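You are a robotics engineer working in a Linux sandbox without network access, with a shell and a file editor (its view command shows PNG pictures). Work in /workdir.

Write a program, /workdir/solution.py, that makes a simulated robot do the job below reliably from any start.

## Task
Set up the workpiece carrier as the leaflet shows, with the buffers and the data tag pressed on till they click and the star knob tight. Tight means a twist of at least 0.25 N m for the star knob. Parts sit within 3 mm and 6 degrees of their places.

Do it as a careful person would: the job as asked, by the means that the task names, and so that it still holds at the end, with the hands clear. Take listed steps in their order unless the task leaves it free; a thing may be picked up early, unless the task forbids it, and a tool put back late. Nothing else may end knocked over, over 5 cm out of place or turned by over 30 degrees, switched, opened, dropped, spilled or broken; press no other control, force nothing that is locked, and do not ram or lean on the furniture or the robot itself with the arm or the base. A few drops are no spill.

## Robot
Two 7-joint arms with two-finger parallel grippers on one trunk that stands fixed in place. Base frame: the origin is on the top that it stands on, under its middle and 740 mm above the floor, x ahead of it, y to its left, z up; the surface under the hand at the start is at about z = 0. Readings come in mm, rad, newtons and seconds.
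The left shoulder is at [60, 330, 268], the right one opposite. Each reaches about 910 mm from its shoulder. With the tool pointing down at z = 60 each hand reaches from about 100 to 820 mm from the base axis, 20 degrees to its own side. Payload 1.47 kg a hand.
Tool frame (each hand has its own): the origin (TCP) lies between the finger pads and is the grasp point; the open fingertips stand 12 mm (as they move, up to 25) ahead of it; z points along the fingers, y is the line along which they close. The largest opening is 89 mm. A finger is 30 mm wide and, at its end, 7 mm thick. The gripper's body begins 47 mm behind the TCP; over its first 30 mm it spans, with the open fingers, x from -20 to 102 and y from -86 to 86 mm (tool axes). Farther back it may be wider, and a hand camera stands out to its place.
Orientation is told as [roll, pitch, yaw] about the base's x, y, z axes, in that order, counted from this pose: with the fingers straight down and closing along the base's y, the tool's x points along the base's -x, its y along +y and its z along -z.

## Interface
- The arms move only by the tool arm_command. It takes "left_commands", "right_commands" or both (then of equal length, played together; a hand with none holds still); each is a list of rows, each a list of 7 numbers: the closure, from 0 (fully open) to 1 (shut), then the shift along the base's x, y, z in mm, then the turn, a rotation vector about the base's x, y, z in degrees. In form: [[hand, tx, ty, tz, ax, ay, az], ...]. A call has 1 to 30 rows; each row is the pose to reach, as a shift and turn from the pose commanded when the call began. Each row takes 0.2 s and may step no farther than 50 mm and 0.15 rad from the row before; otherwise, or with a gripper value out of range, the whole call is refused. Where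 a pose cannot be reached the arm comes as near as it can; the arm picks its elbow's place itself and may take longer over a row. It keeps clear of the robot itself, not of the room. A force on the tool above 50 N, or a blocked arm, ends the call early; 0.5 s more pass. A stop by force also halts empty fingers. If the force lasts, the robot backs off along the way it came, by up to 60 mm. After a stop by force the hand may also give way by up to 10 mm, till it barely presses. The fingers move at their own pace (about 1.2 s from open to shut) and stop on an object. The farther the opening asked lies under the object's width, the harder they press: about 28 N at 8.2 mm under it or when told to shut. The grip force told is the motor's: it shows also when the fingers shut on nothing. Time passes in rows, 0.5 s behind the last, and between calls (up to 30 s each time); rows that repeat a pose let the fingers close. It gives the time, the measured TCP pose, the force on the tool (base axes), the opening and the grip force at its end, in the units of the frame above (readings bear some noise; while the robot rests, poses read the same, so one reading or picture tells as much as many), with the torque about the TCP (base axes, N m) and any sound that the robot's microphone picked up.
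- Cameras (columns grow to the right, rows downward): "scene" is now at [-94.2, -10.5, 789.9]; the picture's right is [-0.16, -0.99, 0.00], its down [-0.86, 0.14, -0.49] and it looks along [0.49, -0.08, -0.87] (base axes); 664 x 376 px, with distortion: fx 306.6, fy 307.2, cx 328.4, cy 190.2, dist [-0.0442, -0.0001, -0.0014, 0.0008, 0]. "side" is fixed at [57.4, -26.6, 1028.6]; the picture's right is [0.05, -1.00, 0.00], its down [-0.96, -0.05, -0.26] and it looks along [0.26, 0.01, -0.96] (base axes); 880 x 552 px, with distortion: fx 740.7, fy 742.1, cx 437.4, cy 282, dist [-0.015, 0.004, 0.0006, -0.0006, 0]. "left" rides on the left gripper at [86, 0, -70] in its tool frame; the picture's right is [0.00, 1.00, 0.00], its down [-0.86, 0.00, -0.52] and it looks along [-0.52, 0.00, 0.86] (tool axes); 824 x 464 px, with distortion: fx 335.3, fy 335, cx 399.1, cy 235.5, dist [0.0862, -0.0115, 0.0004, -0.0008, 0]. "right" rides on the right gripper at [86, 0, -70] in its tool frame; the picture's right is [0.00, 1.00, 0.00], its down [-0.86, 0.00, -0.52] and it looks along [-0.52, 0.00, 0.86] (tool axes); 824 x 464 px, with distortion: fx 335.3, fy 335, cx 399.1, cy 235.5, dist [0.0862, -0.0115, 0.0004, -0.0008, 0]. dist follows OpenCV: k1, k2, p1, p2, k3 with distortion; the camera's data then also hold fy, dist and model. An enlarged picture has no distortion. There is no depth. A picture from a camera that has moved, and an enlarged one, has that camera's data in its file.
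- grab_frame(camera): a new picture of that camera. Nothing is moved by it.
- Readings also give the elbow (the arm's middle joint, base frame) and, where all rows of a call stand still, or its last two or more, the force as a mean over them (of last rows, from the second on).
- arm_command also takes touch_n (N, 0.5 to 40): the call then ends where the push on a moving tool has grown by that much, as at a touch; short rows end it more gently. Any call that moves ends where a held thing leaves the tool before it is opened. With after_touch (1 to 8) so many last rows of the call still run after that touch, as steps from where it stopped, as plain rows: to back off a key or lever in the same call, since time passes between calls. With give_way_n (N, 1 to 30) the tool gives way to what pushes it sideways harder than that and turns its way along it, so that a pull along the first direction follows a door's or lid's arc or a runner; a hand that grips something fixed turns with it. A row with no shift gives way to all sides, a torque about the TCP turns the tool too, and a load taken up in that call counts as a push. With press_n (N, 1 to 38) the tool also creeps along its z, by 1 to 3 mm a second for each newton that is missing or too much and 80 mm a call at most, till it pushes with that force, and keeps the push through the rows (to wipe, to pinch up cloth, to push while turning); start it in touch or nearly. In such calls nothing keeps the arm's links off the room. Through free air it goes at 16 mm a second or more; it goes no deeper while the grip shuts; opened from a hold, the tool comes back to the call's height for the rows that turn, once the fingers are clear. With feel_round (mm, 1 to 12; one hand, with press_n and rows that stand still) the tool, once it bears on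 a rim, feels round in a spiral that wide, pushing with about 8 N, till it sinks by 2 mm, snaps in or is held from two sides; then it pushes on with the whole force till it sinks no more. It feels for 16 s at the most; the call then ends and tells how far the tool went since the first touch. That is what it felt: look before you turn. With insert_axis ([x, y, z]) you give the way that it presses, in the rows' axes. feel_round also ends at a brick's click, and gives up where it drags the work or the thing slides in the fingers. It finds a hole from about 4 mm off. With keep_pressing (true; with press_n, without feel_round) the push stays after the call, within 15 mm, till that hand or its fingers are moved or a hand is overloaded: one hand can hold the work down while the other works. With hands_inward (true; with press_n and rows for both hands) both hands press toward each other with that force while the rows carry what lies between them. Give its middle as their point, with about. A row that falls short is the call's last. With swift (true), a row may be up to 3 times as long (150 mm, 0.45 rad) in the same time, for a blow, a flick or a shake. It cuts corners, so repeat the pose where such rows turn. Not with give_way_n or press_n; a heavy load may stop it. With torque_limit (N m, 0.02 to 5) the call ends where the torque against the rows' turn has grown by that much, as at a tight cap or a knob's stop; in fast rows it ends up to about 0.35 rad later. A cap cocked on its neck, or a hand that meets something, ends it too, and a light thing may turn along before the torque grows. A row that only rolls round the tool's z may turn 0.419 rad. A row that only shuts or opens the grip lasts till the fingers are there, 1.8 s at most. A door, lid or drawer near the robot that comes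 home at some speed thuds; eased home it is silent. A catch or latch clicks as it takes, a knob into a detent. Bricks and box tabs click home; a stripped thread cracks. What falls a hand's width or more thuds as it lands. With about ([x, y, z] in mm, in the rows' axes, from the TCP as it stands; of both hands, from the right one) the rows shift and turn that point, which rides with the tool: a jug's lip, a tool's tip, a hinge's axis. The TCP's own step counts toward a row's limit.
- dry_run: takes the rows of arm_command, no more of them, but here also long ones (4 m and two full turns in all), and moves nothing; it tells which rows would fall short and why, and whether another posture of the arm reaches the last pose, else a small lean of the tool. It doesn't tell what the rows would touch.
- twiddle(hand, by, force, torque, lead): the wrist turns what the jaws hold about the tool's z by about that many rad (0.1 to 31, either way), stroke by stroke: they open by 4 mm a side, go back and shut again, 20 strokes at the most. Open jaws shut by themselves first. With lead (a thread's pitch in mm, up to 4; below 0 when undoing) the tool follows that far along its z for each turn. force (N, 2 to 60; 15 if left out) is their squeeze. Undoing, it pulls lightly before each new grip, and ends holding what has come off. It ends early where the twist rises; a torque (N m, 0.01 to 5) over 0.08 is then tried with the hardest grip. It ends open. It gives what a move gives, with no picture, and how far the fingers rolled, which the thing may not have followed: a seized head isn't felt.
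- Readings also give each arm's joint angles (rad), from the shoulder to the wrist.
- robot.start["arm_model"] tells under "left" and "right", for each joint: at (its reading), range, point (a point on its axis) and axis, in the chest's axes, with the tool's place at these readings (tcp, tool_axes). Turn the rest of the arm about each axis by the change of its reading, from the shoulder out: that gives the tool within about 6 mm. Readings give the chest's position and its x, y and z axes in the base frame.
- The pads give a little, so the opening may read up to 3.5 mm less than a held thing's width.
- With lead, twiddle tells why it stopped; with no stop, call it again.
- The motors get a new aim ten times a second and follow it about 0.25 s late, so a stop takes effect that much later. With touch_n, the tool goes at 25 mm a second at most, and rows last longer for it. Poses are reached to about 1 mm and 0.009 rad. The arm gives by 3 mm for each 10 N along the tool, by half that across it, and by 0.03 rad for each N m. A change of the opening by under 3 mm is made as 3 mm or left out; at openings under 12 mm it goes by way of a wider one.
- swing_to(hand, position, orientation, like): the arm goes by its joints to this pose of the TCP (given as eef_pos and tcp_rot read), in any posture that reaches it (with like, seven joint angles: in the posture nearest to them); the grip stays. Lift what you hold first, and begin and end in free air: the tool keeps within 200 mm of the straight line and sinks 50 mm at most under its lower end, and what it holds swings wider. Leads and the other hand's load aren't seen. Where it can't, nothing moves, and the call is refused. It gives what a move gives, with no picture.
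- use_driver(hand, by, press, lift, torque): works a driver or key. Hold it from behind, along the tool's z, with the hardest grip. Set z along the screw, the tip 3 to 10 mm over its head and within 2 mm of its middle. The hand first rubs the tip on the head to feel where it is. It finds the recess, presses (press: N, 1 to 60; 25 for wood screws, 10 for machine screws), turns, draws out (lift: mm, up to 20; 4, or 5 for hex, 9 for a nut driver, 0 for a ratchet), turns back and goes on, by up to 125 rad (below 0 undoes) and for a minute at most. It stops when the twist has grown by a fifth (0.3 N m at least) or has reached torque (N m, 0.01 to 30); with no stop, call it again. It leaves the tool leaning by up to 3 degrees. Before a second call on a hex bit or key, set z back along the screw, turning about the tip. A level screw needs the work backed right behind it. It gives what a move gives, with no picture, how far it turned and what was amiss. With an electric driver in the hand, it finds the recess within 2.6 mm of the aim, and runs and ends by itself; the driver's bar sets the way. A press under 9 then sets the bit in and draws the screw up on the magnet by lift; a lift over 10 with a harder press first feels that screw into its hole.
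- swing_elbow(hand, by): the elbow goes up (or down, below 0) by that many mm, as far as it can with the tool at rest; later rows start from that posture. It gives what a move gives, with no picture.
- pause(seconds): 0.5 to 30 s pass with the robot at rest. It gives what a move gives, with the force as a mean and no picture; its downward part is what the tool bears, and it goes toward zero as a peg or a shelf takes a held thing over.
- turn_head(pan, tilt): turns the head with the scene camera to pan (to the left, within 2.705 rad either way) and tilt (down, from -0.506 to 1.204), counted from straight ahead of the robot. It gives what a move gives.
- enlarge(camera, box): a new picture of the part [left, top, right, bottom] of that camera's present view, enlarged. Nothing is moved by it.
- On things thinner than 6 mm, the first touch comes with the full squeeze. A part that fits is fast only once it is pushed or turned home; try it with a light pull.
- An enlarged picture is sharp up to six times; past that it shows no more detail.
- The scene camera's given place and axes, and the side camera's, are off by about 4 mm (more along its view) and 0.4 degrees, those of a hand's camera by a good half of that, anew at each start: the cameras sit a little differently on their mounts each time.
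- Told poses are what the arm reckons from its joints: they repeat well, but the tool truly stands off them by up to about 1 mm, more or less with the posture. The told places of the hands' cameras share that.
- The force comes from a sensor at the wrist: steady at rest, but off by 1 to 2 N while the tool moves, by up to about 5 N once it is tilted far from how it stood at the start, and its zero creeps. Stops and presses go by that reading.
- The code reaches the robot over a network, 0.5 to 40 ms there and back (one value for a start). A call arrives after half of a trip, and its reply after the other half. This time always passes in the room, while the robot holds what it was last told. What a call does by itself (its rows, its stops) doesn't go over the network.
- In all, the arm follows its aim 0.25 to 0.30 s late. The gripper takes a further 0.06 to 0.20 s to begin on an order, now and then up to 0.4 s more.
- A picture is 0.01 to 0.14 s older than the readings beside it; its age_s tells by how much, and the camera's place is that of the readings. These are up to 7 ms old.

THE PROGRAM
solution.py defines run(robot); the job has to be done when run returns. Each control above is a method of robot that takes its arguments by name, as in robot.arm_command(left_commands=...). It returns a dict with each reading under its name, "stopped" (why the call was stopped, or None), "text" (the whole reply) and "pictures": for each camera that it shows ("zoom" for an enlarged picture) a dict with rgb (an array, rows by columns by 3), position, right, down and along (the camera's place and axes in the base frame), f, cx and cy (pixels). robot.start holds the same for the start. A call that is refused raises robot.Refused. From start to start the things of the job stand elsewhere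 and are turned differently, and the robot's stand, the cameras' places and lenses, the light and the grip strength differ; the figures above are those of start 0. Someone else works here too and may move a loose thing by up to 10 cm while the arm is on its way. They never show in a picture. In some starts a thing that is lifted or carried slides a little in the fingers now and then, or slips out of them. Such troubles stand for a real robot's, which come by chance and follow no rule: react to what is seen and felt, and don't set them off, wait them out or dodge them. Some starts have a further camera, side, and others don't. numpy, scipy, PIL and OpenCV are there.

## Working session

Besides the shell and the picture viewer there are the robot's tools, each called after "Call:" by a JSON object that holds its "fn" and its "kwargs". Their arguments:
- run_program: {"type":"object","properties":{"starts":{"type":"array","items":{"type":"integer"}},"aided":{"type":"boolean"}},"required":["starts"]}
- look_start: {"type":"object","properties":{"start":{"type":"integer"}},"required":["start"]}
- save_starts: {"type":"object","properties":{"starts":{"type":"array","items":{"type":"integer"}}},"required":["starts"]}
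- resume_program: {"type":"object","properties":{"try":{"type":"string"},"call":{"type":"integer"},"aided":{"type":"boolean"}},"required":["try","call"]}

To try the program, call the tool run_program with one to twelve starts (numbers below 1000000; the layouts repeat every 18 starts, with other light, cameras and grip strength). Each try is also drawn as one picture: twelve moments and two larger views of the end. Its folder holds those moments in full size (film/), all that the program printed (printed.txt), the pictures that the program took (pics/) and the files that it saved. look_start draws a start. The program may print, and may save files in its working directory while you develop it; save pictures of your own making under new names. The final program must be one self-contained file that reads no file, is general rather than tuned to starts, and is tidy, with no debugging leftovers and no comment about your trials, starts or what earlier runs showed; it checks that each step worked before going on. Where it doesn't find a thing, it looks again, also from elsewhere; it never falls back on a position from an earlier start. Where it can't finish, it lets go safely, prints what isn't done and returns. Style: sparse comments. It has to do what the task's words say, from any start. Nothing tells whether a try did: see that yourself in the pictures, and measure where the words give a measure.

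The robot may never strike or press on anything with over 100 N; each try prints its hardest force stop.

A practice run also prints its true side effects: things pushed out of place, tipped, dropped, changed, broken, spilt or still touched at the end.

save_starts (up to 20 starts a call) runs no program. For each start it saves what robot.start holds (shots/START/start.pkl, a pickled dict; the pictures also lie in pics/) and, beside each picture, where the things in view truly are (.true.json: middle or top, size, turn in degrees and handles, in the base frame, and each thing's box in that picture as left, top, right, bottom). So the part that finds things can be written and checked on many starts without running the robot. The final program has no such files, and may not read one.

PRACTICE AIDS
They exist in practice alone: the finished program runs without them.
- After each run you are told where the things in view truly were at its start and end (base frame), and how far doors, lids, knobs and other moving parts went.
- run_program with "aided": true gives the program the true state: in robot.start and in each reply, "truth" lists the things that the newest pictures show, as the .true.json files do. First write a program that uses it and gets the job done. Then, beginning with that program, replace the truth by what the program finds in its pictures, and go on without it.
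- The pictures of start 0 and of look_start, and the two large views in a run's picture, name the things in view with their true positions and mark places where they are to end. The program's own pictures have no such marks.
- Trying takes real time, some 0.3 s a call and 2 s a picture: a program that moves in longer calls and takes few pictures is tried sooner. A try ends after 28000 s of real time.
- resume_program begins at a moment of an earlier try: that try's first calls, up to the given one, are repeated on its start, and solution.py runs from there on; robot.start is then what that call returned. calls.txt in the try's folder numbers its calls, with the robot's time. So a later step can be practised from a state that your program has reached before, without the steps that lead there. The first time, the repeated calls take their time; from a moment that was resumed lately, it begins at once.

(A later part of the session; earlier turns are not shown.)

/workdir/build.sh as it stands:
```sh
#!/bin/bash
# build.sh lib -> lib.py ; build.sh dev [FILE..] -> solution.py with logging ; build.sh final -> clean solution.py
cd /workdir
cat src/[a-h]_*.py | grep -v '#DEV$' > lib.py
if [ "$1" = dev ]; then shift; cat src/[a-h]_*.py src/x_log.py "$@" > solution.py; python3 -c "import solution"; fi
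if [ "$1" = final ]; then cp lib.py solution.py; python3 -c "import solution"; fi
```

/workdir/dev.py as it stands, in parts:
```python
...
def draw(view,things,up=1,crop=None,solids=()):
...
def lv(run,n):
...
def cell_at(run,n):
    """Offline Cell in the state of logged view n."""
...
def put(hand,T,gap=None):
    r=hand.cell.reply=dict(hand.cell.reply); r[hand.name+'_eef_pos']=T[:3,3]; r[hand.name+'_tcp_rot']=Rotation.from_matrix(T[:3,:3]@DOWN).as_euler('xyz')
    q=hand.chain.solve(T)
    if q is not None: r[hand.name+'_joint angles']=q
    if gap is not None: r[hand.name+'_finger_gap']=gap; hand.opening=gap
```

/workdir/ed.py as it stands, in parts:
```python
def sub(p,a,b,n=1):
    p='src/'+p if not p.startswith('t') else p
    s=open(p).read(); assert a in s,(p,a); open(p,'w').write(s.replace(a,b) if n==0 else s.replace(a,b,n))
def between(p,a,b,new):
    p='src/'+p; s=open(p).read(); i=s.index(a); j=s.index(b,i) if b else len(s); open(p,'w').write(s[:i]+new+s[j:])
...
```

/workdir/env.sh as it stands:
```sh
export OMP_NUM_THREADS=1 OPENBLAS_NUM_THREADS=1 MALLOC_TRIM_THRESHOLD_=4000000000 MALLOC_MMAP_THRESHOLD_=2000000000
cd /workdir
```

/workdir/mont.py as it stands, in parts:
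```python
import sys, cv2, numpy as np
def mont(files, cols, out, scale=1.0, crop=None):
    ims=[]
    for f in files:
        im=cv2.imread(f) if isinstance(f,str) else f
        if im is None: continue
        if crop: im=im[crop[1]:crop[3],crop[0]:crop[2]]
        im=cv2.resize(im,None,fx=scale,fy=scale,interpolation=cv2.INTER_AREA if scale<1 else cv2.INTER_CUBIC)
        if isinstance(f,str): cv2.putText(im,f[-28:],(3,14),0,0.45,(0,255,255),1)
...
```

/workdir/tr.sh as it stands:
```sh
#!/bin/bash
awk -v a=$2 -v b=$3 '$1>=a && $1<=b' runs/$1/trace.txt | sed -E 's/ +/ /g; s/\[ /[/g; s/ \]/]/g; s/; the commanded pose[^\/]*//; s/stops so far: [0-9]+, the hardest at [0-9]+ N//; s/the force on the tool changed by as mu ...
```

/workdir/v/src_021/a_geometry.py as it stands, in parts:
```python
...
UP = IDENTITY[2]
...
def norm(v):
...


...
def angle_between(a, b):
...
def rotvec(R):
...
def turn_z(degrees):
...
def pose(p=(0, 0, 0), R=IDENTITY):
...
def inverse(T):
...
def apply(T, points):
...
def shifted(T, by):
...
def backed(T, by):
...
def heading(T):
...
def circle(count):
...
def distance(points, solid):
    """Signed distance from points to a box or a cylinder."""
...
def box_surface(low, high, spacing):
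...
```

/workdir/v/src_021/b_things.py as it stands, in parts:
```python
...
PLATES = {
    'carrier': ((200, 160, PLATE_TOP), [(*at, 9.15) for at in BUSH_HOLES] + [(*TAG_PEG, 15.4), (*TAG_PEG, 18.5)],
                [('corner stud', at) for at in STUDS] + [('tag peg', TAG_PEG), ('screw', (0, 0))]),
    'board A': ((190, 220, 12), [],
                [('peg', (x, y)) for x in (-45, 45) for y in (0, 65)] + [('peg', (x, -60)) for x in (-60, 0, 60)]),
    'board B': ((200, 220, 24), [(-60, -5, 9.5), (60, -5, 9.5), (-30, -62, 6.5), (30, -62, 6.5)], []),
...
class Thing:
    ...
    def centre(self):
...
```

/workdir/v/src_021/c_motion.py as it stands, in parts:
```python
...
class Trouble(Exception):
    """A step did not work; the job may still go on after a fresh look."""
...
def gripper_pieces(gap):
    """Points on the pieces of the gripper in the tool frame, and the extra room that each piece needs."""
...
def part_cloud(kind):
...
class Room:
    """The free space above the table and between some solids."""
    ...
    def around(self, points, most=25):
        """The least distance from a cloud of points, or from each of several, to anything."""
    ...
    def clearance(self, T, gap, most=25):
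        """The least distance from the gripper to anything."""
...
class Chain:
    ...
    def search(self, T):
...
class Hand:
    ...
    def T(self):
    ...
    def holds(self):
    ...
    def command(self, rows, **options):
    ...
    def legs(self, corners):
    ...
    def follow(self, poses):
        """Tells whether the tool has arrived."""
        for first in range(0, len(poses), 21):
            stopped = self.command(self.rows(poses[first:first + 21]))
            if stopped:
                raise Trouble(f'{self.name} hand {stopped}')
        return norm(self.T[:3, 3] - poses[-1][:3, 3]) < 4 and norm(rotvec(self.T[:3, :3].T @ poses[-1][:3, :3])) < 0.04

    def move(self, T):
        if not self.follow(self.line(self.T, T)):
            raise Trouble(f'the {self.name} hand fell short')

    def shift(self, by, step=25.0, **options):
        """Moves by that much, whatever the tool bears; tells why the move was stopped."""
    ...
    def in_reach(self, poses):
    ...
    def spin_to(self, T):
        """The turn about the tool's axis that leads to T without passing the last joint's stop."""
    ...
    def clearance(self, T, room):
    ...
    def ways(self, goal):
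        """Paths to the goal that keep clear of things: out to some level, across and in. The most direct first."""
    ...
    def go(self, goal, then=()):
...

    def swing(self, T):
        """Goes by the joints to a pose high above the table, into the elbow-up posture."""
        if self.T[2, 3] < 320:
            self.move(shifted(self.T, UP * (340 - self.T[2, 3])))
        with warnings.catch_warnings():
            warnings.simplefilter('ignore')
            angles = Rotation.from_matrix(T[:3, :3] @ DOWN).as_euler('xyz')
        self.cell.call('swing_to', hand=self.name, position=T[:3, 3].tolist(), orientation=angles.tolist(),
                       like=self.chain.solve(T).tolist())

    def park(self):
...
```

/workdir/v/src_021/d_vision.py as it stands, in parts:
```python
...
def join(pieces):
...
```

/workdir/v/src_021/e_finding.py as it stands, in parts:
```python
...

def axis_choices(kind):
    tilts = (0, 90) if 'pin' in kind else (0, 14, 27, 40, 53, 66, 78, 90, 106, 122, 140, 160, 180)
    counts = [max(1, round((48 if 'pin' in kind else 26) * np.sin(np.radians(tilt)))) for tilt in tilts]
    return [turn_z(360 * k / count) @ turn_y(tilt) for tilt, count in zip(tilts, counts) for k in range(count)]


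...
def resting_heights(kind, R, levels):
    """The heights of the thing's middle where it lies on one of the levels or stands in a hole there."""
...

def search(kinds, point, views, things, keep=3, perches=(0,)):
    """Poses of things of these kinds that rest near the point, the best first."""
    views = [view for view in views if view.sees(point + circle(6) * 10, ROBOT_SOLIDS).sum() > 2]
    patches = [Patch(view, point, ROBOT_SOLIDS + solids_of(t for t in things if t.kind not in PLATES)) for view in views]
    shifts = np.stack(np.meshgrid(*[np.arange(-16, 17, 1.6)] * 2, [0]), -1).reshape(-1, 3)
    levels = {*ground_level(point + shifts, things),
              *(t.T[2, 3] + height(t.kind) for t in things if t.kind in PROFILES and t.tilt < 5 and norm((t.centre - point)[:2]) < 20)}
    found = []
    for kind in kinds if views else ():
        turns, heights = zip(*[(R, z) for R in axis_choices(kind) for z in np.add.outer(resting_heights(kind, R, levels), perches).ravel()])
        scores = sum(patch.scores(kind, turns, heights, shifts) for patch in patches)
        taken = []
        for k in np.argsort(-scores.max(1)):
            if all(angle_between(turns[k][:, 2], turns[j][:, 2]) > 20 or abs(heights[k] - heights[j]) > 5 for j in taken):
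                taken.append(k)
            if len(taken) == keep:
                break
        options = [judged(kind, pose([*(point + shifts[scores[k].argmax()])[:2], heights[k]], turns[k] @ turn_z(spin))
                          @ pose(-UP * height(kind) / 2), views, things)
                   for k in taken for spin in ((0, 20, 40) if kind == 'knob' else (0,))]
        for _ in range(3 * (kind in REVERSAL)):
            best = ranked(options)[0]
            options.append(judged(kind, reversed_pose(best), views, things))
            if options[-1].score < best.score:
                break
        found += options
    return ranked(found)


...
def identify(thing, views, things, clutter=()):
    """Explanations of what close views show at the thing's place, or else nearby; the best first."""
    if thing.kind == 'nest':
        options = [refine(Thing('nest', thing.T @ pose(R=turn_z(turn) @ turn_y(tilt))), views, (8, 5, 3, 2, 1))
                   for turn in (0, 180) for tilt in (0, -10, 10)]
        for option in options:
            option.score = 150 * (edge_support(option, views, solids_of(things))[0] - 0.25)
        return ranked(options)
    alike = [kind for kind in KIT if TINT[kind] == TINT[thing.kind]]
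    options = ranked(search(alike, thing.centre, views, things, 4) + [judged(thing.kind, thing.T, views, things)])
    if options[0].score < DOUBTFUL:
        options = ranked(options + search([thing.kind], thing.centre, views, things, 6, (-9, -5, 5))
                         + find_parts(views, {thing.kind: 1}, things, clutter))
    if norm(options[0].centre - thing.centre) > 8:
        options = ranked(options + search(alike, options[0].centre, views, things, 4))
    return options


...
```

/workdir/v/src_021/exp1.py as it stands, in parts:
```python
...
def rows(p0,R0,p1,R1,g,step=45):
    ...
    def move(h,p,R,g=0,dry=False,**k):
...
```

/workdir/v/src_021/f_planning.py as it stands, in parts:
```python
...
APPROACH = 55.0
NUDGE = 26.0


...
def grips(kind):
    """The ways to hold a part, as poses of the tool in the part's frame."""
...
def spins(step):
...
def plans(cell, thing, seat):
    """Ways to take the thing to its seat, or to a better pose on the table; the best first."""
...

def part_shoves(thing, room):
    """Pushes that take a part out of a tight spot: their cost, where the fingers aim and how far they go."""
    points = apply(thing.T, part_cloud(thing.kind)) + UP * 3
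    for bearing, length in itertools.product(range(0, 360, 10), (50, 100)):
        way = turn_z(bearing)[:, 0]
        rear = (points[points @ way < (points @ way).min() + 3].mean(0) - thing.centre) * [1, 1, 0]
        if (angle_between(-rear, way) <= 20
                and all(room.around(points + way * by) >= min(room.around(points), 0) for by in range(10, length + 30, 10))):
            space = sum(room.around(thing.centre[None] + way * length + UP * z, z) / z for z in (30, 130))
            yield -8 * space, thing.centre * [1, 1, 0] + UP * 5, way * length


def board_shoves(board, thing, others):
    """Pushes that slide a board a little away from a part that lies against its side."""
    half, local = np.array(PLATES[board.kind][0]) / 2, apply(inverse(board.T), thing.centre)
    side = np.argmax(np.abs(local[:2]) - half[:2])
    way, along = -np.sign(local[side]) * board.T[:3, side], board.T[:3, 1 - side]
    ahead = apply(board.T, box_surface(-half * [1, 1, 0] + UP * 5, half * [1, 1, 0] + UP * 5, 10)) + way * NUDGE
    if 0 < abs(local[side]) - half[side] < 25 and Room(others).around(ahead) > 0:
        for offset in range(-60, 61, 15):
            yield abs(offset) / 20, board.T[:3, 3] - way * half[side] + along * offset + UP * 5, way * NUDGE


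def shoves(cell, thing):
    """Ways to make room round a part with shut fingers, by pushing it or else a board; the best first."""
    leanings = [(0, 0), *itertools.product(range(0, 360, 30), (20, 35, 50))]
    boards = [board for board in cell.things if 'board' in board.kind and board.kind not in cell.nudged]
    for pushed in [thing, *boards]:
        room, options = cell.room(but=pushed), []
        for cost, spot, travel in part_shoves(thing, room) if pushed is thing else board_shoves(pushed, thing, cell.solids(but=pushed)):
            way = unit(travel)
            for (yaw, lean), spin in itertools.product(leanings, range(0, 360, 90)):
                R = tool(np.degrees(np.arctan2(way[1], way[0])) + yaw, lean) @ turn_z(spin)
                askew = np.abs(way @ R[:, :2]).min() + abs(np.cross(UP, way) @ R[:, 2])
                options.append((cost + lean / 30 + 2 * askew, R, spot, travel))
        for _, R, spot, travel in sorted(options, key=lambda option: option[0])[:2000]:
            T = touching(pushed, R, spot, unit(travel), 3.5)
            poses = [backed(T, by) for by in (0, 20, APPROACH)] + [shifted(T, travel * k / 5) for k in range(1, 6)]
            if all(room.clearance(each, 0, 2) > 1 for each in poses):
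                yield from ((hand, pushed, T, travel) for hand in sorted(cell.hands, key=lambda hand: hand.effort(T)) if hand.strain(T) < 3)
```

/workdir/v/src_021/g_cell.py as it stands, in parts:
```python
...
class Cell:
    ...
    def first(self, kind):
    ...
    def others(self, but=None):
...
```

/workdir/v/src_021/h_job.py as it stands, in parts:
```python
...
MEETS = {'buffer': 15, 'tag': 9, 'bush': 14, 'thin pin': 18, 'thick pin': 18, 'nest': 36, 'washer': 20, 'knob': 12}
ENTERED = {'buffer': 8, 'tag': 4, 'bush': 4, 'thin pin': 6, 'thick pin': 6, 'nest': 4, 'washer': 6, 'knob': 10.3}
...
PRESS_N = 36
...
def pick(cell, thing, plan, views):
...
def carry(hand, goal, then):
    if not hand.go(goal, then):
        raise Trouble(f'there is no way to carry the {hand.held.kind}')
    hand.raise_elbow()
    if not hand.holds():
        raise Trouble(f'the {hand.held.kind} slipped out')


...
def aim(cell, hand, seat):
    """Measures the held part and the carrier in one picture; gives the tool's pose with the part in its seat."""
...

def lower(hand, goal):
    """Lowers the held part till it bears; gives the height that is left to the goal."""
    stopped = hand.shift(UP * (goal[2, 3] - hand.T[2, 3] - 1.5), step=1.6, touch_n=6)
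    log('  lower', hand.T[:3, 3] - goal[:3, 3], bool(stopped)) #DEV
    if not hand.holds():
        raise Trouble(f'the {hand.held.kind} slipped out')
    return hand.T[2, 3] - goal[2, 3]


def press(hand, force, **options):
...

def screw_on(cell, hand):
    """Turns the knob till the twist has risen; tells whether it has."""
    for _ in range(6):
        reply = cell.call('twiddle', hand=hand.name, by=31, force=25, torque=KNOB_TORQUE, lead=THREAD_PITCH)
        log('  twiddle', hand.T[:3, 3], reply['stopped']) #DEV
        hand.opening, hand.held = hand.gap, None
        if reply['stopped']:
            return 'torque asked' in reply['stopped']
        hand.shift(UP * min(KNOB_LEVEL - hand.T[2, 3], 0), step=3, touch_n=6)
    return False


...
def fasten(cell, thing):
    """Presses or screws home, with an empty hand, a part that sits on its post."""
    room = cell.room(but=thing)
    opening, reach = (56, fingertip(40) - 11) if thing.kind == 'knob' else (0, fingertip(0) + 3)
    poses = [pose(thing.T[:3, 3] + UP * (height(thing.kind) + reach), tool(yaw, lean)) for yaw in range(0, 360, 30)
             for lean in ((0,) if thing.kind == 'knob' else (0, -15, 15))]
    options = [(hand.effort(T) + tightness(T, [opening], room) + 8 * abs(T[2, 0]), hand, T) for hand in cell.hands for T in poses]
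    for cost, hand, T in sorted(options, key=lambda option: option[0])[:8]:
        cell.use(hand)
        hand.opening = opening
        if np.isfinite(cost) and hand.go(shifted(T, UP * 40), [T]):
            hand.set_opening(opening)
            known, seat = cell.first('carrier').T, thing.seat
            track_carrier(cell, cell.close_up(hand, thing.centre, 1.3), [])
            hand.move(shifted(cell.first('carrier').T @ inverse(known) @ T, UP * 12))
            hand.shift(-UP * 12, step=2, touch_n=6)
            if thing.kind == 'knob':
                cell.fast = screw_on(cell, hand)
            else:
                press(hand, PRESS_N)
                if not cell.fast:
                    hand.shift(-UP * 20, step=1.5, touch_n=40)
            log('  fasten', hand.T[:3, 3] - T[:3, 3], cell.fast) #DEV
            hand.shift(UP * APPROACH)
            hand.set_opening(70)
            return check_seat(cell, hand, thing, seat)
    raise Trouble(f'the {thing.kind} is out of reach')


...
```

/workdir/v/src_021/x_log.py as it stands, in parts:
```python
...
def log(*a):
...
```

```bash
cd /workdir && cat > t24.py <<'E'
import glob,re,numpy as np,collections
D=collections.defaultdict(list)
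for d in sorted(glob.glob('runs/01[2-9]_*')+glob.glob('runs/02*')):
    try: L=open(d+'/log.txt').read().splitlines()
    except: continue
    kind=None;plan=None
    for i,l in enumerate(L):
        m=re.search(r'=== step \d+ (.*)',l)
        if m: kind=m.group(1)
        if ' plan ' in l: plan=l
        if '  lower' in l and ' feel' not in L[i-1]:
            v=[float(x) for x in re.findall(r'-?\d+\.?\d*',l.split('lower')[1])]
            b=re.search(r'b (-?\d+) w ([\d.]+)',plan)
            D[kind].append(v[:3]+[float(b.group(1)),float(b.group(2))])
np.set_printoptions(precision=2,suppress=True,linewidth=200)
for k,v in D.items():
    v=np.array(v); print(k,len(v),'xy rms',np.sqrt((v[:,:2]**2).mean(0)),'z',np.percentile(v[:,2],[0,25,50,75,100]))
    if 'pin' in k or k=='bush': print(v[np.argsort(-v[:,2])][:8])
E
python3 t24.py
```

```text
buffer 130 xy rms [0.32 0.42] z [-0.07  1.14 10.27 11.29 12.82]
tag 32 xy rms [0.38 0.35] z [1.1  1.33 1.61 1.83 7.36]
bush 64 xy rms [0.37 0.43] z [-0.16  0.1   0.34  0.53 13.12]
[[ 0.35  0.27 13.12  0.   27.6 ]
 [ 0.29  0.16 12.99  0.   27.6 ]
 [ 0.11  0.34 12.93  0.   27.6 ]
 [-0.11  0.75 12.81  0.   27.6 ]
 [-0.32  0.36 12.73  0.   27.6 ]
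 [ 0.21  0.17 12.58  0.   27.6 ]
 [-0.26 -0.09 12.47  0.   27.6 ]
 [-0.01  0.32 12.19  0.   27.6 ]]
thin pin 32 xy rms [0.45 0.45] z [-1.42 -0.71 -0.49 -0.15 19.84]
[[ -0.22   0.85  19.84 -30.    11.8 ]
 [  0.73   0.77  18.22 -30.    11.8 ]
 [ -1.     0.79   1.51 -30.    11.8 ]
 [  0.34  -0.55   0.51 -30.    11.8 ]
 [  0.18  -0.04   0.41 -30.    11.8 ]
 [ -0.21   0.29   0.12 -30.    11.8 ]
 [  0.54  -0.65   0.   -30.    11.8 ]
 [  0.13   0.55  -0.13 -30.    11.8 ]]
thick pin 29 xy rms [0.43 0.5 ] z [-1.38 -0.7  -0.55 -0.25 18.87]
[[ -0.42  -0.35  18.87 -40.    15.7 ]
 [  0.36   0.74   1.42 -30.    15.7 ]
 [ -0.4    0.55   0.34 -30.    15.7 ]
 [  0.31   0.44   0.01 -30.    15.7 ]
 [  0.64   0.52  -0.18 -30.    15.7 ]
 [ -0.1   -0.09  -0.19 -40.    15.7 ]
 [  0.17   0.45  -0.19 -30.    15.7 ]
 [  0.29   0.08  -0.25 -30.    15.7 ]]
nest 29 xy rms [0.35 0.47] z [0.04 0.52 0.65 0.88 1.2 ]
washer 28 xy rms [0.39 0.56] z [-0.18  0.56  0.88  1.07 20.66]
knob 27 xy rms [0.42 0.37] z [ 5.91  7.62  7.93  8.18 11.01]
```

```bash
cd /workdir && . ./env.sh && ./tr.sh 021_start57 577 614 | cut -c1-200; ./build.sh lib; cat > t25.py <<'E'
from dev import *
c=cell_at('021_start57',66); h=c.hands[1]; t=c.first('thick pin')
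home=c.first('carrier').T@pose((36,0,11))
for p in itertools.islice(plans(c,t,home),6):
    print(p.hand.name,round(p.cost,2),p.grip.lean,p.grip.width,p.pick[:3,3],p.pick[:3,2],p.pick[:3,0],p.place[:3,3],p.place[:3,2],p.station is None)
p=next(plans(c,t,home))
put(h,shifted(p.pick,UP*30),16); h.held=t; h.grip=inverse(p.grip.T); h.opening=7
goal=shifted(p.place,UP*36)
room=c.room()
print(h.clearance(h.T,room),h.clearance(goal,room),h.spin_to(goal))
print(len(list(itertools.islice(h.ways(goal),50))))
for z in (0,20,40,80,120,200): print(z,h.clearance(shifted(h.T,UP*z),room))
for z in (0,20,40,80,120,200): print(z,h.clearance(backed(h.T,z),room))
E
timeout 300 python3 t25.py
```

```text
 577.3 r 6 {} [165.2 -208.5 56.] F [0.1 -0.1 -0.3] gap 26.0 q [-1.9 -0.3 3.1 2.5 -0.2 1.4 -3.1] 
 578.3 r 1 {} [160. -238.2 41.1] F [-0.1 -0.3 -0.3] gap 26.0 q [-1.9 -0.3 3. 2.6 -0.2 1.3 -3.1] 
 580.1 r 6 {'touch_n': 7} [156.8 -256.1 30.] F [0. 0. 0.1] gap 26.0 q [-1.9 -0.3 3. 2.6 -0.2 1.3 -3.1] 
 581.5 r 1 {} [156.8 -256.1 30.] F [-0.1 -0.2 0.2] gap 16.1 q [-1.9 -0.3 3. 2.6 -0.2 1.3 -3.1] 
 583.5 r 7 {'touch_n': 15} [156.9 -256.3 60.1] F [0.1 -0.1 -1.1] gap 16.1 q [-1.9 -0.2 3. 2.7 -0.2 1.4 -3.1] 
 588.0 r 1 {} [157. -256.1 59.9] F [0.1 -0.2 -1.] gap 16.1 q [-1.9 -0.2 3. 2.7 -0.2 1.4 -3.1] 
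 589.6 r 5 {'touch_n': 5} [156.9 -256.1 37.4] F [0.1 -0.3 -0.8] gap 16.1 q [-1.9 -0.3 3. 2.7 -0.2 1.3 -3.1] 
 592.1 r 8 {'touch_n': 3} [157.5 -256.1 30.] F [0.3 -0.1 0.2] gap 16.1 q [-1.9 -0.3 3. 2.6 -0.2 1.3 -3.1] stopped in row 8 (right hand): TOUCH
 593.3 r 1 {} [157.5 -256.1 29.9] F [0.1 -0.1 0.] gap 27.3 q [-1.9 -0.3 3. 2.6 -0.2 1.3 -3.1] 
 594.5 r 3 {} [165.3 -208.8 56.1] F [0.1 -0.3 -0.1] gap 27.3 q [-1.9 -0.3 3. 2.5 -0.2 1.4 -3.1] 
 595.5 r 1 {} [165.3 -208.7 56.] F [0.3 -0.2 -0.1] gap 37.2 q [-1.9 -0.3 3. 2.5 -0.2 1.4 -3.1] 
 596.9 r 3 {} [172.8 -162.1 83.1] F [0.1 -0.1 -0.1] gap 37.2 q [-1.8 -0.3 3. 2.3 -0.2 1.6 -3.1] 
 598.0 r 21 {} [172.8 -162.3 83.] F [0. -0.1 0.] gap 37.2 q [-1.8 -0.3 3. 2.3 -0.2 1.6 -3.1] right hand out of reach, approached as far as the arm can: row 1 (row 1: joint 3, 7 at its end (1 is at the
 599.2 r 1 {} [172.8 -162.3 83.] F [0.1 -0.2 -0.2] gap 47.3 q [-1.8 -0.3 3. 2.3 -0.2 1.6 -3.1] 
 601.2 r 3 {} [180.8 -115. 109.5] F [-0.2 -0.4 -0.1] gap 47.3 q [-1.8 -0.4 3. 2.1 -0.1 1.7 -3.1] 
 607.0 r 21 {} [238.1 -284.4 219.8] F [0.2 -0.3 -0.1] gap 47.3 q [-1.9 0.8 2.7 2.6 -0.5 1.7 -1.] 
 611.8 r 21 {} [294.1 -453.6 329.7] F [0.2 0.1 0.3] gap 47.3 q [-2.6 1. 2.6 2.3 -0.5 1.7 0.4] 
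 612.8 r 2 {} [300.7 -470. 339.7] F [0.4 -0.1 0.1] gap 47.3 q [-2.6 0.9 2.5 2.3 -0.5 1.7 0.6] 
 613.9 swing_e r 0 {'by': 50.55282984505658} [300.7 -469.8 339.6] F [0.4 -0.1 0.1] gap 47.3 q [-3. 0.8 2.7 2.3 -0.3 1.6 0.4] right hand out of reach, approached as far as the arm can: row 1
right 8.37 -30 15.7 [ 156.87 -256.55   30.01] [-0.16 -0.86 -0.48] [-0.26 -0.44  0.86] [233.29 -21.42  66.9 ] [ 0.5   0.07 -0.87] True
right 9.12 -30 15.7 [ 156.65 -257.76   29.33] [-0.16 -0.86 -0.48] [-0.26 -0.44  0.86] [233.99 -21.33  65.69] [ 0.5   0.07 -0.87] True
right 12.35 -30 15.7 [ 154.01 -255.76   29.54] [-0.16 -0.86 -0.48] [-0.26 -0.44  0.86] [233.29 -21.42  66.9 ] [ 0.5   0.07 -0.87] True
right 12.93 -30 15.7 [ 159.72 -257.34   30.48] [-0.16 -0.86 -0.48] [-0.26 -0.44  0.86] [233.29 -21.42  66.9 ] [ 0.5   0.07 -0.87] True
left 14.42 -30 15.7 [ 156.87 -256.55   30.01] [-0.16 -0.86 -0.48] [-0.26 -0.44  0.86] [269.86 -30.86  66.9 ] [-0.4   0.3  -0.87] True
left 15.18 -30 15.7 [ 156.65 -257.76   29.33] [-0.16 -0.86 -0.48] [-0.26 -0.44  0.86] [269.3  -30.44  65.69] [-0.4   0.3  -0.87] True
5.591833231749916 11.84591404876452 -1.067832407770803
33
0 5.591833231749916
20 5.591833231749916
40 5.591833231749916
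80 5.591833231749916
120 5.591833231749916
200 5.591833231749916
0 5.591833231749916
20 14.0
40 14.0
80 14.0
120 14.0
200 14.0
```

```bash
cd /workdir && . ./env.sh && cat > t25.py <<'E'
from dev import *
c=cell_at('021_start57',79); h=c.hands[1]; t=c.first('thick pin')
b=c.first('board B'); print(b.T[:3,3],heading(b.T),t.centre,t.axis, c.first('leaflet').T[:3,3])
print([(s[0][:3,3],s[1]) for s in c.clutter])
home=c.first('carrier').T@pose((36,0,11))
room=c.room(but=t)
def why(T,gap):
    out=[]
    for i,(pts,m) in enumerate(gripper_pieces(round(gap))):
        P=apply(T,pts)
        d=[(distance(P,s).min()-m,k) for k,s in enumerate(room.solids)]+[(P[:,2].min()-m,-1)]
        out.append('%d:%.1f@%d'%(i,*min(d)))
    return ' '.join(out)
print([(k,s[0][:3,3].round().tolist()) for k,s in enumerate(room.solids)][:22])
res=[]
for g in grips(t.kind):
    poses=t.T@spins(15)@g.T
    poses=poses[(poses[:,2,2]<-0.45)&(poses[:,2,0]>-0.6)]
    for T in poses:
        res.append((room.clearance(T,g.width+5,10),g,T))
res.sort(key=lambda r:-r[0])
for cl,g,T in res[:14]: print(round(cl,1),g.lean,g.width,round(g.cost,1),T[:3,2],why(T,g.width+5))
print([ (p.hand.name,round(p.cost,1),p.grip.lean) for p in itertools.islice(plans(c,t,home),6)])
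for k in (6,12,18):
    b0=b.T; b.T=shifted(b.T,np.array([k,0,0]))
    print(k,[ (p.hand.name,round(p.cost,1),p.grip.lean) for p in itertools.islice(plans(c,t,home),8)]); b.T=b0
for hand,pushed,T,travel in itertools.islice(shoves(c,t),0,200,10): print(hand.name,pushed.kind,T[:3,3],T[:3,2],travel)
E
timeout 500 python3 t25.py
```

```text
[ 297.84 -263.19   -0.  ] -95.42800306005391 [ 150.61 -286.13    7.79] [0.22 0.98 0.01] [437.41  18.62  -0.  ]
[(array([196., 526.,  40.]), array([16., 14., 40.])), (array([196., 576.,  40.]), array([16., 28., 40.])), (array([228., 544.,  40.]), array([16., 64., 40.])), (array([260., 542.,  40.]), array([16., 66., 40.])), (array([292., 552.,  40.]), array([16., 56., 40.])), (array([324., 578.,  40.]), array([16., 26., 40.])), (array([388., 550.,  40.]), array([16., 38., 40.])), (array([420., 548.,  40.]), array([16., 60., 40.])), (array([452., 546.,  40.]), array([16., 62., 40.])), (array([484., 534.,  40.]), array([16., 74., 40.])), (array([516., 534.,  40.]), array([16., 74., 40.])), (array([548., 550.,  40.]), array([16., 58., 40.])), (array([580., 560.,  40.]), array([16., 24., 40.]))]
[(0, [60.0, -330.0, 165.0]), (1, [60.0, 330.0, 165.0]), (2, [0.0, 0.0, 65.0]), (3, [-20.0, 0.0, 400.0]), (4, [60.0, -330.0, 6.0]), (5, [60.0, -330.0, 95.0]), (6, [60.0, -330.0, 260.0]), (7, [60.0, 330.0, 6.0]), (8, [60.0, 330.0, 95.0]), (9, [60.0, 330.0, 260.0]), (10, [196.0, 526.0, 40.0]), (11, [196.0, 576.0, 40.0]), (12, [228.0, 544.0, 40.0]), (13, [260.0, 542.0, 40.0]), (14, [292.0, 552.0, 40.0]), (15, [324.0, 578.0, 40.0]), (16, [388.0, 550.0, 40.0]), (17, [420.0, 548.0, 40.0]), (18, [452.0, 546.0, 40.0]), (19, [484.0, 534.0, 40.0]), (20, [516.0, 534.0, 40.0]), (21, [548.0, 550.0, 40.0])]
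2.0 -40 15.7 1.7 [-0.16 -0.74 -0.65] 0:3.0@-1 1:7.5@64 2:2.0@64 3:9.7@64 4:22.5@64 5:3.5@0 6:57.2@50
-0.0 100 21.8 0.9 [ 0.04  0.18 -0.98] 0:-0.0@0 1:-5.7@0 2:-16.5@0 3:-37.7@0 4:-55.2@0 5:44.2@0 6:-56.2@0
-0.0 -100 21.8 0.9 [ 0.04  0.18 -0.98] 0:-0.0@0 1:-5.7@0 2:-16.5@0 3:-37.7@0 4:-55.2@0 5:-17.5@0 6:-56.2@0
-0.0 -90 21.8 1.2 [-0.25  0.07 -0.97] 0:-0.0@-1 1:1.7@64 2:-3.5@0 3:-15.6@0 4:-20.7@0 5:0.7@0 6:-7.7@0
-0.0 90 21.8 1.2 [-0.25  0.07 -0.97] 0:-0.0@-1 1:1.7@64 2:-3.5@0 3:-15.6@0 4:-20.7@0 5:45.0@64 6:-7.7@0
-0.0 -100 21.8 1.8 [-0.21  0.24 -0.95] 0:-0.0@-1 1:-0.1@0 2:-7.9@0 3:-22.5@0 4:-28.0@0 5:-1.3@0 6:-11.2@0
-0.0 100 21.8 1.8 [-0.21  0.24 -0.95] 0:-0.0@-1 1:-0.1@0 2:-7.9@0 3:-22.5@0 4:-28.0@0 5:57.4@64 6:-11.2@0
-0.1 80 15.7 1.3 [-0.03 -0.16 -0.99] 0:2.7@-1 1:7.7@64 2:8.2@0 3:-0.1@0 4:-14.9@0 5:33.1@64 6:-16.3@0
-0.1 -80 15.7 1.3 [-0.03 -0.16 -0.99] 0:2.7@-1 1:7.7@64 2:8.2@0 3:-0.1@0 4:-14.9@0 5:-18.2@0 6:-16.3@0
-0.1 70 15.7 2.0 [-0.07 -0.32 -0.94] 0:-0.1@-1 1:7.1@64 2:10.1@64 3:8.8@0 4:2.3@0 5:12.5@64 6:13.0@0
-0.1 -70 15.7 2.0 [-0.07 -0.32 -0.94] 0:-0.1@-1 1:7.1@64 2:10.1@64 3:8.8@0 4:2.3@0 5:-17.4@0 6:13.0@0
-0.1 90 15.7 1.0 [ 0.    0.01 -1.  ] 0:-0.1@-1 1:8.0@64 2:2.7@0 3:-8.9@0 4:-31.4@0 5:46.9@64 6:-43.1@0
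-0.1 -90 15.7 1.0 [ 0.    0.01 -1.  ] 0:-0.1@-1 1:8.0@64 2:2.7@0 3:-8.9@0 4:-31.4@0 5:-18.1@0 6:-43.1@0
-0.2 90 21.8 1.0 [ 0.    0.01 -1.  ] 0:-0.2@-1 1:-2.0@0 2:-10.7@0 3:-23.5@0 4:-42.9@0 5:46.8@64 6:-51.8@0
[('right', np.float64(9.1), -40), ('right', np.float64(12.7), -40), ('left', np.float64(13.5), -40), ('right', np.float64(14.3), -40), ('left', np.float64(17.1), -40), ('left', np.float64(18.8), -40)]
6 [('right', np.float64(9.1), -40), ('right', np.float64(11.8), -40), ('right', np.float64(12.8), -30), ('left', np.float64(13.5), -40), ('right', np.float64(14.3), -40), ('left', np.float64(16.2), -40), ('left', np.float64(17.0), -30), ('left', np.float64(18.8), -40)]
12 [('right', np.float64(8.5), -30), ('right', np.float64(9.1), -40), ('right', np.float64(11.4), -30), ('right', np.float64(11.8), -40), ('left', np.float64(12.6), -30), ('right', np.float64(12.8), -30), ('left', np.float64(13.5), -40), ('right', np.float64(14.3), -40)]
18 [('right', np.float64(8.4), -30), ('right', np.float64(9.1), -40), ('right', np.float64(11.4), -30), ('right', np.float64(11.4), -30), ('right', np.float64(11.8), -40), ('left', np.float64(12.6), -30), ('left', np.float64(13.5), -40), ('right', np.float64(14.3), -40)]
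right thick pin [ 144.99 -231.39   29.43] [-0.2  -0.54 -0.82] [  8.68 -49.24   0.  ]
```

```bash
cd /workdir && . ./env.sh && cat > t26.py <<'E'
from dev import *
ims=[]
for n in (74,75,97,98):
    v=lv('021_start85',n); cv2.imwrite('v/p%d.png'%n,v.rgb[...,::-1])
E
python3 t26.py; python3 mont.py 2 0.9 v/m.png v/p74.png v/p75.png v/p97.png v/p98.png
```

```text
(no output)
```

View /workdir/v/m.png

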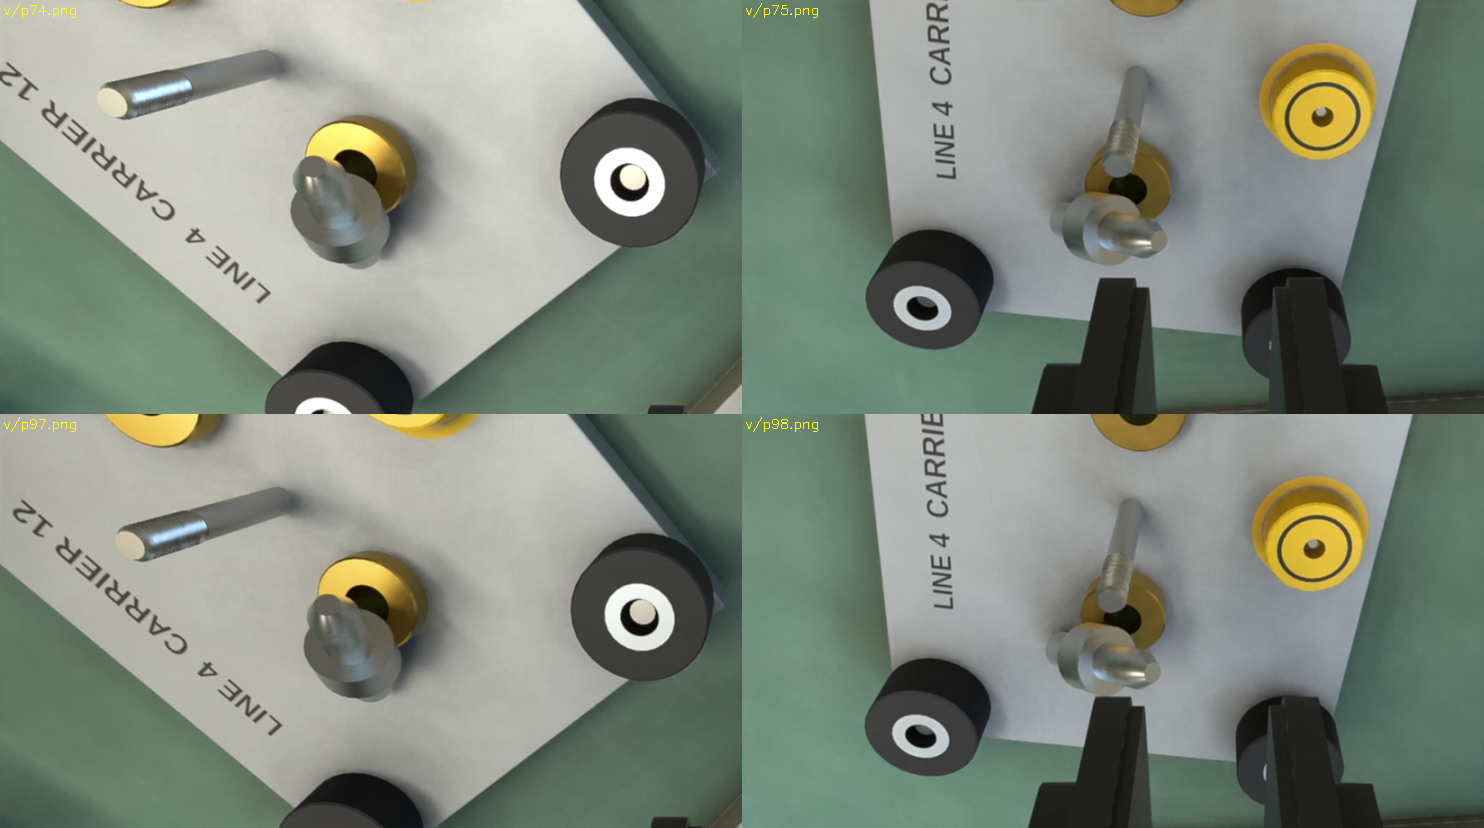

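```bash
cd /workdir && . ./env.sh && cat ed.py && cat > e.py <<'E'
from ed import *
sub(E,'''def axis_choices(kind):
    tilts = (0, 90) if 'pin' in kind else (0, 14, 27, 40, 53, 66, 78, 90, 106, 122, 140, 160, 180)
''','''def axis_choices(kind, perched):
    tilts = (0, 14, 27, 40, 53, 66, 78, 90, 106, 122, 140, 160, 180)
    if 'pin' in kind:
        tilts = range(0, 181, 10) if perched else (0, 90)
''')
sub(E,'''def search(kinds, point, views, things, keep=3, perches=(0,)):
    """Poses of things of these kinds that rest near the point, the best first."""''','''def search(kinds, point, views, things, keep=3, perched=False):
    """Poses of things of these kinds that rest near the point, the best first; perched ones may rest on others."""''')
sub(E,'''        turns, heights = zip(*[(R, z) for R in axis_choices(kind) for z in np.add.outer(resting_heights(kind, R, levels), perches).ravel()])
''','''        turns, heights = zip(*[(R, z + lift) for R in axis_choices(kind, perched) for z in resting_heights(kind, R, levels)
                               for lift in ((-9, -5, 0, 5) if perched else (0,))])
''')
sub(E,'search([thing.kind], thing.centre, views, things, 6, (-9, -5, 5))','search([thing.kind], thing.centre, views, things, 6, perched=True)')
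E
python3 e.py && ./build.sh lib && cat > t26.py <<'E'
from dev import *
for ns in ((74,75),(97,98)):
    vs=[lv('021_start85',n) for n in ns]; c=cell_at('021_start85',ns[1]); t=c.first('thin pin')
    t0=time.time(); o=identify(t,vs,c.others(but=t),c.clutter); print(time.time()-t0,[(x.kind,round(x.tilt),round(x.score),x.centre.round()) for x in o[:5]])
    for v in vs: cv2.imwrite('v/p%d.png'%v.n,draw(v,o[:1]))
t.T=o[0].T
home=c.first('carrier').T@pose((-36,0,11))
for p in itertools.islice(plans(c,t,home),6):
    print(p.hand.name,round(p.cost,2),p.grip.lean,p.grip.width,p.pick[:3,3],p.pick[:3,2],p.station is None)
E
timeout 500 python3 t26.py;  python3 mont.py 2 0.7 v/m.png v/p74.png v/p75.png v/p97.png v/p98.png
```

```text
def sub(p,a,b,n=1):
    p='src/'+p if not p.startswith('t') else p
    s=open(p).read(); assert a in s,(p,a); open(p,'w').write(s.replace(a,b) if n==0 else s.replace(a,b,n))
def between(p,a,b,new):
    p='src/'+p; s=open(p).read(); i=s.index(a); j=s.index(b,i) if b else len(s); open(p,'w').write(s[:i]+new+s[j:])
A,B,C,D,E,F,G,H='a_geometry.py b_things.py c_motion.py d_vision.py e_finding.py f_planning.py g_cell.py h_job.py'.split()
7.75493860244751 [('thin pin', 47, 82, array([240., -76.,  43.])), ('thin pin', 133, 58, array([237., -78.,  39.])), ('thin pin', 133, 58, array([237., -78.,  39.])), ('thin pin', 38, 22, array([239., -75.,  43.])), ('washer', 17, 6, array([234., -75.,  28.]))]
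8.899209260940552 [('thin pin', 47, 75, array([240., -76.,  43.])), ('thin pin', 133, 54, array([237., -77.,  39.])), ('thin pin', 133, 54, array([237., -77.,  39.])), ('thin pin', 4, 3, array([244., -78.,  45.])), ('washer', 10, 3, array([234., -75.,  30.]))]
right 3.28 -10 11.8 [261.41 -69.26  67.03] [-0.63 -0.15 -0.76] True
right 3.45 -10 11.8 [259.84 -63.18  65.91] [-0.55 -0.43 -0.71] True
right 2.37 10 11.8 [260.13 -68.05  67.75] [-0.57 -0.2  -0.8 ] True
right 2.55 10 11.8 [260.73 -68.74  67.47] [-0.6  -0.17 -0.78] True
right 2.84 10 11.8 [261.41 -69.26  67.03] [-0.63 -0.15 -0.76] True
right 3.25 10 11.8 [262.13 -69.56  66.47] [-0.66 -0.13 -0.74] True
```

View /workdir/v/m.png

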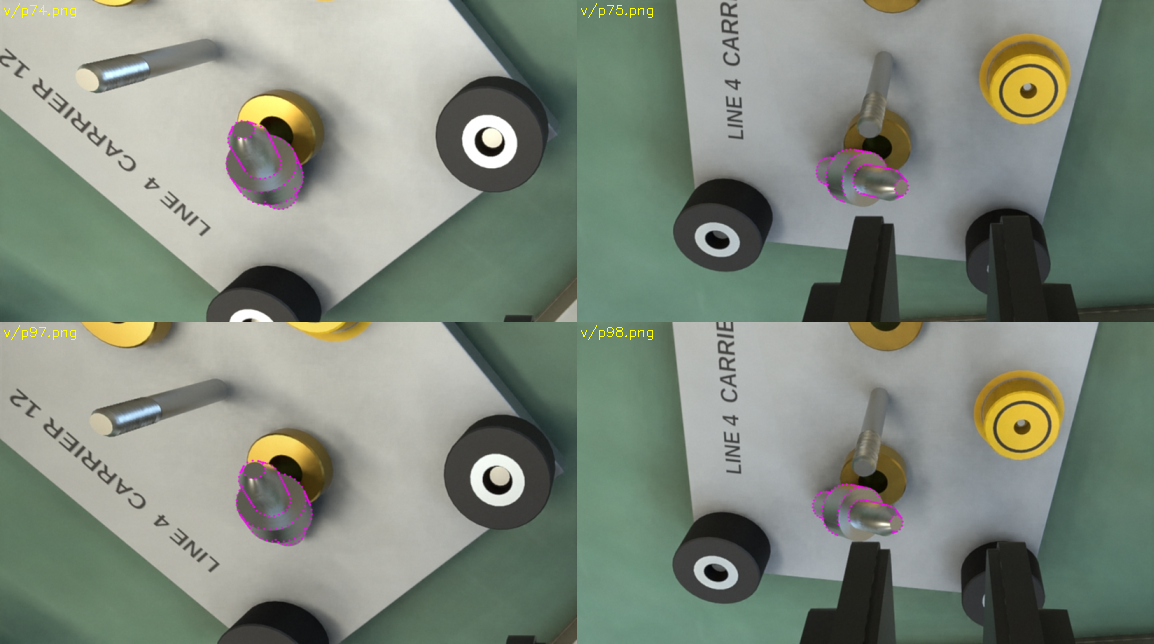

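```bash
cd /workdir && . ./env.sh && cat > e.py <<'E'
from ed import *
between(H,'def lower(hand, goal):','def screw_on','''def lower(hand, goal, force):
    """Lowers the held part till it bears with that force; gives the height that is left to the goal."""
    stopped = hand.shift(UP * (goal[2, 3] - hand.T[2, 3] - 1.5), step=1.6, touch_n=force)
    log('  lower', force, hand.T[:3, 3] - goal[:3, 3], bool(stopped)) #DEV
    if not hand.holds():
        raise Trouble(f'the {hand.held.kind} slipped out')
    return hand.T[2, 3] - goal[2, 3]


def insert(cell, hand, seat):
    """Lowers the held part into its seat; where it meets the rim, aims anew and then probes round."""
    kind, hover = hand.held.kind, hand.T
    for offsets in (np.zeros((1, 3)), np.zeros((1, 3)), circle(5) * 1.3, circle(8) * 2.4):
        goal = aim(cell, hand, seat)
        for offset in offsets:
            above = shifted(goal, UP * (MEETS[kind] + 4) + offset)
            hand.move(above)
            if norm(above[:2, 3] - hand.T[:2, 3]) > 0.4:
                hand.move(above)
            if any(lower(hand, goal, force) <= ENTERED[kind] for force in (6, 15)):
                return
            if hand.shift(UP * (above[2, 3] - hand.T[2, 3]), step=3, touch_n=15):
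                raise Trouble(f'the {kind} is jammed')
        hand.shift(UP * (hover[2, 3] - hand.T[2, 3]))
    raise Trouble(f'the {kind} does not go into its seat')


''')
sub(H,'''                press(hand, PRESS_N)
''','''                hand.command(hand.rows([hand.T] * 8), press_n=PRESS_N, insert_axis=[0, 0, -1])
''')
sub(H,'''    if not hand.go(goal, then):
        raise Trouble(f'there is no way to carry the {hand.held.kind}')
''','''    if not hand.go(goal, then):
        hand.park()
        if not hand.go(goal, then):
            raise Trouble(f'there is no way to carry the {hand.held.kind}')
''')
sub(C,'''        for first in range(0, len(poses), 21):
            stopped = self.command(self.rows(poses[first:first + 21]))
            if stopped:
                raise Trouble(f'{self.name} hand {stopped}')
        return norm(self.T[:3, 3] - poses[-1][:3, 3]) < 4 and norm(rotvec(self.T[:3, :3].T @ poses[-1][:3, :3])) < 0.04
''','''        for first in range(0, len(poses), 21):
            stretch = poses[first:first + 21]
            stopped = self.command(self.rows(stretch))
            if stopped:
                raise Trouble(f'{self.name} hand {stopped}')
            left = inverse(self.T) @ stretch[-1]
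            if norm(left[:3, 3]) > 4 or norm(rotvec(left[:3, :3])) > 0.04:
                return False
        return True
''')
sub(C,'''    def swing(self, T):
        """Goes by the joints to a pose high above the table, into the elbow-up posture."""
        if self.T[2, 3] < 320:
            self.move(shifted(self.T, UP * (340 - self.T[2, 3])))
''','''    def rise(self):
        """Goes high above the table without turning; in a tight spot, first back along the fingers."""
        room = self.cell.room()
        needed = min(self.clearance(self.T, room) - 2, 12)
        for out in (backed(self.T, by) for by in (0, 60, 120, 180)):
            path = self.legs([self.T, out, shifted(out, UP * max(340 - out[2, 3], 0))])
            if all(self.clearance(T, room) >= needed for T in path) and self.in_reach(path) and self.follow(path):
                return
        self.move(shifted(self.T, UP * (340 - self.T[2, 3])))

    def swing(self, T):
        """Goes by the joints to a pose high above the table, into the elbow-up posture."""
        if self.T[2, 3] < 320:
            self.rise()
''')
sub(F,'NUDGE = 26.0\n','NUDGES = (36, 26)\n')
between(F,'def part_shoves','def shoves','''def part_shoves(thing, room):
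    """Pushes that take a part out of a tight spot: their cost, where the fingers aim and how far they go."""
    points = apply(thing.T, part_cloud(thing.kind)) + UP * 3

    def space(travel):
        return sum(room.around(thing.centre[None] + travel + UP * z, z) / z for z in (30, 130))

    for bearing, length in itertools.product(range(0, 360, 10), (50, 100)):
        way = turn_z(bearing)[:, 0]
        rear = (points[points @ way < (points @ way).min() + 3].mean(0) - thing.centre) * [1, 1, 0]
        if (angle_between(-rear, way) <= 20 and space(way * length) > min(space(0) + 0.1, 1.9)
                and all(room.around(points + way * by) >= min(room.around(points), 0) for by in range(10, length + 30, 10))):
            yield -8 * space(way * length), thing.centre * [1, 1, 0] + UP * 5, way * length


def board_shoves(board, thing, others):
    """Pushes that slide a board a little away from a part that lies against its side."""
    half, local = np.array(PLATES[board.kind][0]) / 2, apply(inverse(board.T), thing.centre)
    side = np.argmax(np.abs(local[:2]) - half[:2])
    way, along = -np.sign(local[side]) * board.T[:3, side], board.T[:3, 1 - side]
    footprint = apply(board.T, box_surface(-half * [1, 1, 0] + UP * 5, half * [1, 1, 0] + UP * 5, 10))
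    for length, offset in itertools.product(NUDGES, range(-60, 61, 15)):
        if 0 < abs(local[side]) - half[side] < 25 and Room(others).around(footprint + way * (length + 4)) > 0:
            yield abs(offset) / 20 - length / 5, board.T[:3, 3] - way * half[side] + along * offset + UP * 5, way * length


''')
E
python3 e.py && ./build.sh lib && cat t20.py | head -30; cat > t25.py <<'E'
from dev import *
for run,n in (('021_start57',59),('021_start57',79)):
    c=cell_at(run,n); t=c.first('thick pin'); t.T=shifted(t.T,[152,-285.5,11]-t.centre)
    t0=time.time()
    for hand,pushed,T,travel in itertools.islice(shoves(c,t),0,40,10): print(hand.name,pushed.kind,T[:3,3],T[:3,2],travel)
    print(time.time()-t0)
E
timeout 500 python3 t25.py
```

```text
from dev import *
c=cell_at('012_start39',64); t=c.first('thick pin'); print(t.centre,t.axis)
for h in c.hands: put(h,pose([300,470*h.side,340],tool(180+30*h.side)),40)
t0=time.time()
for h,p,T,tr in itertools.islice(shoves(c,t),8): print(round(time.time()-t0,1),h.name,p.kind,T[:3,3],T[:3,2],T[:3,0],tr,round(h.effort(T),1),round(c.room(p).clearance(T,0),1))
b=c.first('board B'); b.T=shifted(b.T,unit(tr)*22); n=c.first('nest'); n.T=shifted(n.T,unit(tr)*22)
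for p in itertools.islice(plans(c,t,c.first('carrier').T@pose((36,0,11))),6): print(round(time.time()-t0,1),p.hand.name,p.cost,p.grip.lean,p.grip.width,p.station is None,p.pick[:3,3],p.pick[:3,2])
left board B [ 152.35 -234.82   32.72] [-0.34  0.03 -0.94] [35.88 -2.96 -0.  ]
right board B [ 155.63 -235.09   29.43] [-0.57  0.05 -0.82] [35.88 -2.96 -0.  ]
left board B [ 158.03 -220.24   30.01] [-0.34  0.03 -0.94] [35.88 -2.96 -0.  ]
right board B [ 153.32 -219.85   34.01] [-0.57  0.05 -0.82] [35.88 -2.96 -0.  ]
7.649049520492554
11.926401138305664
```

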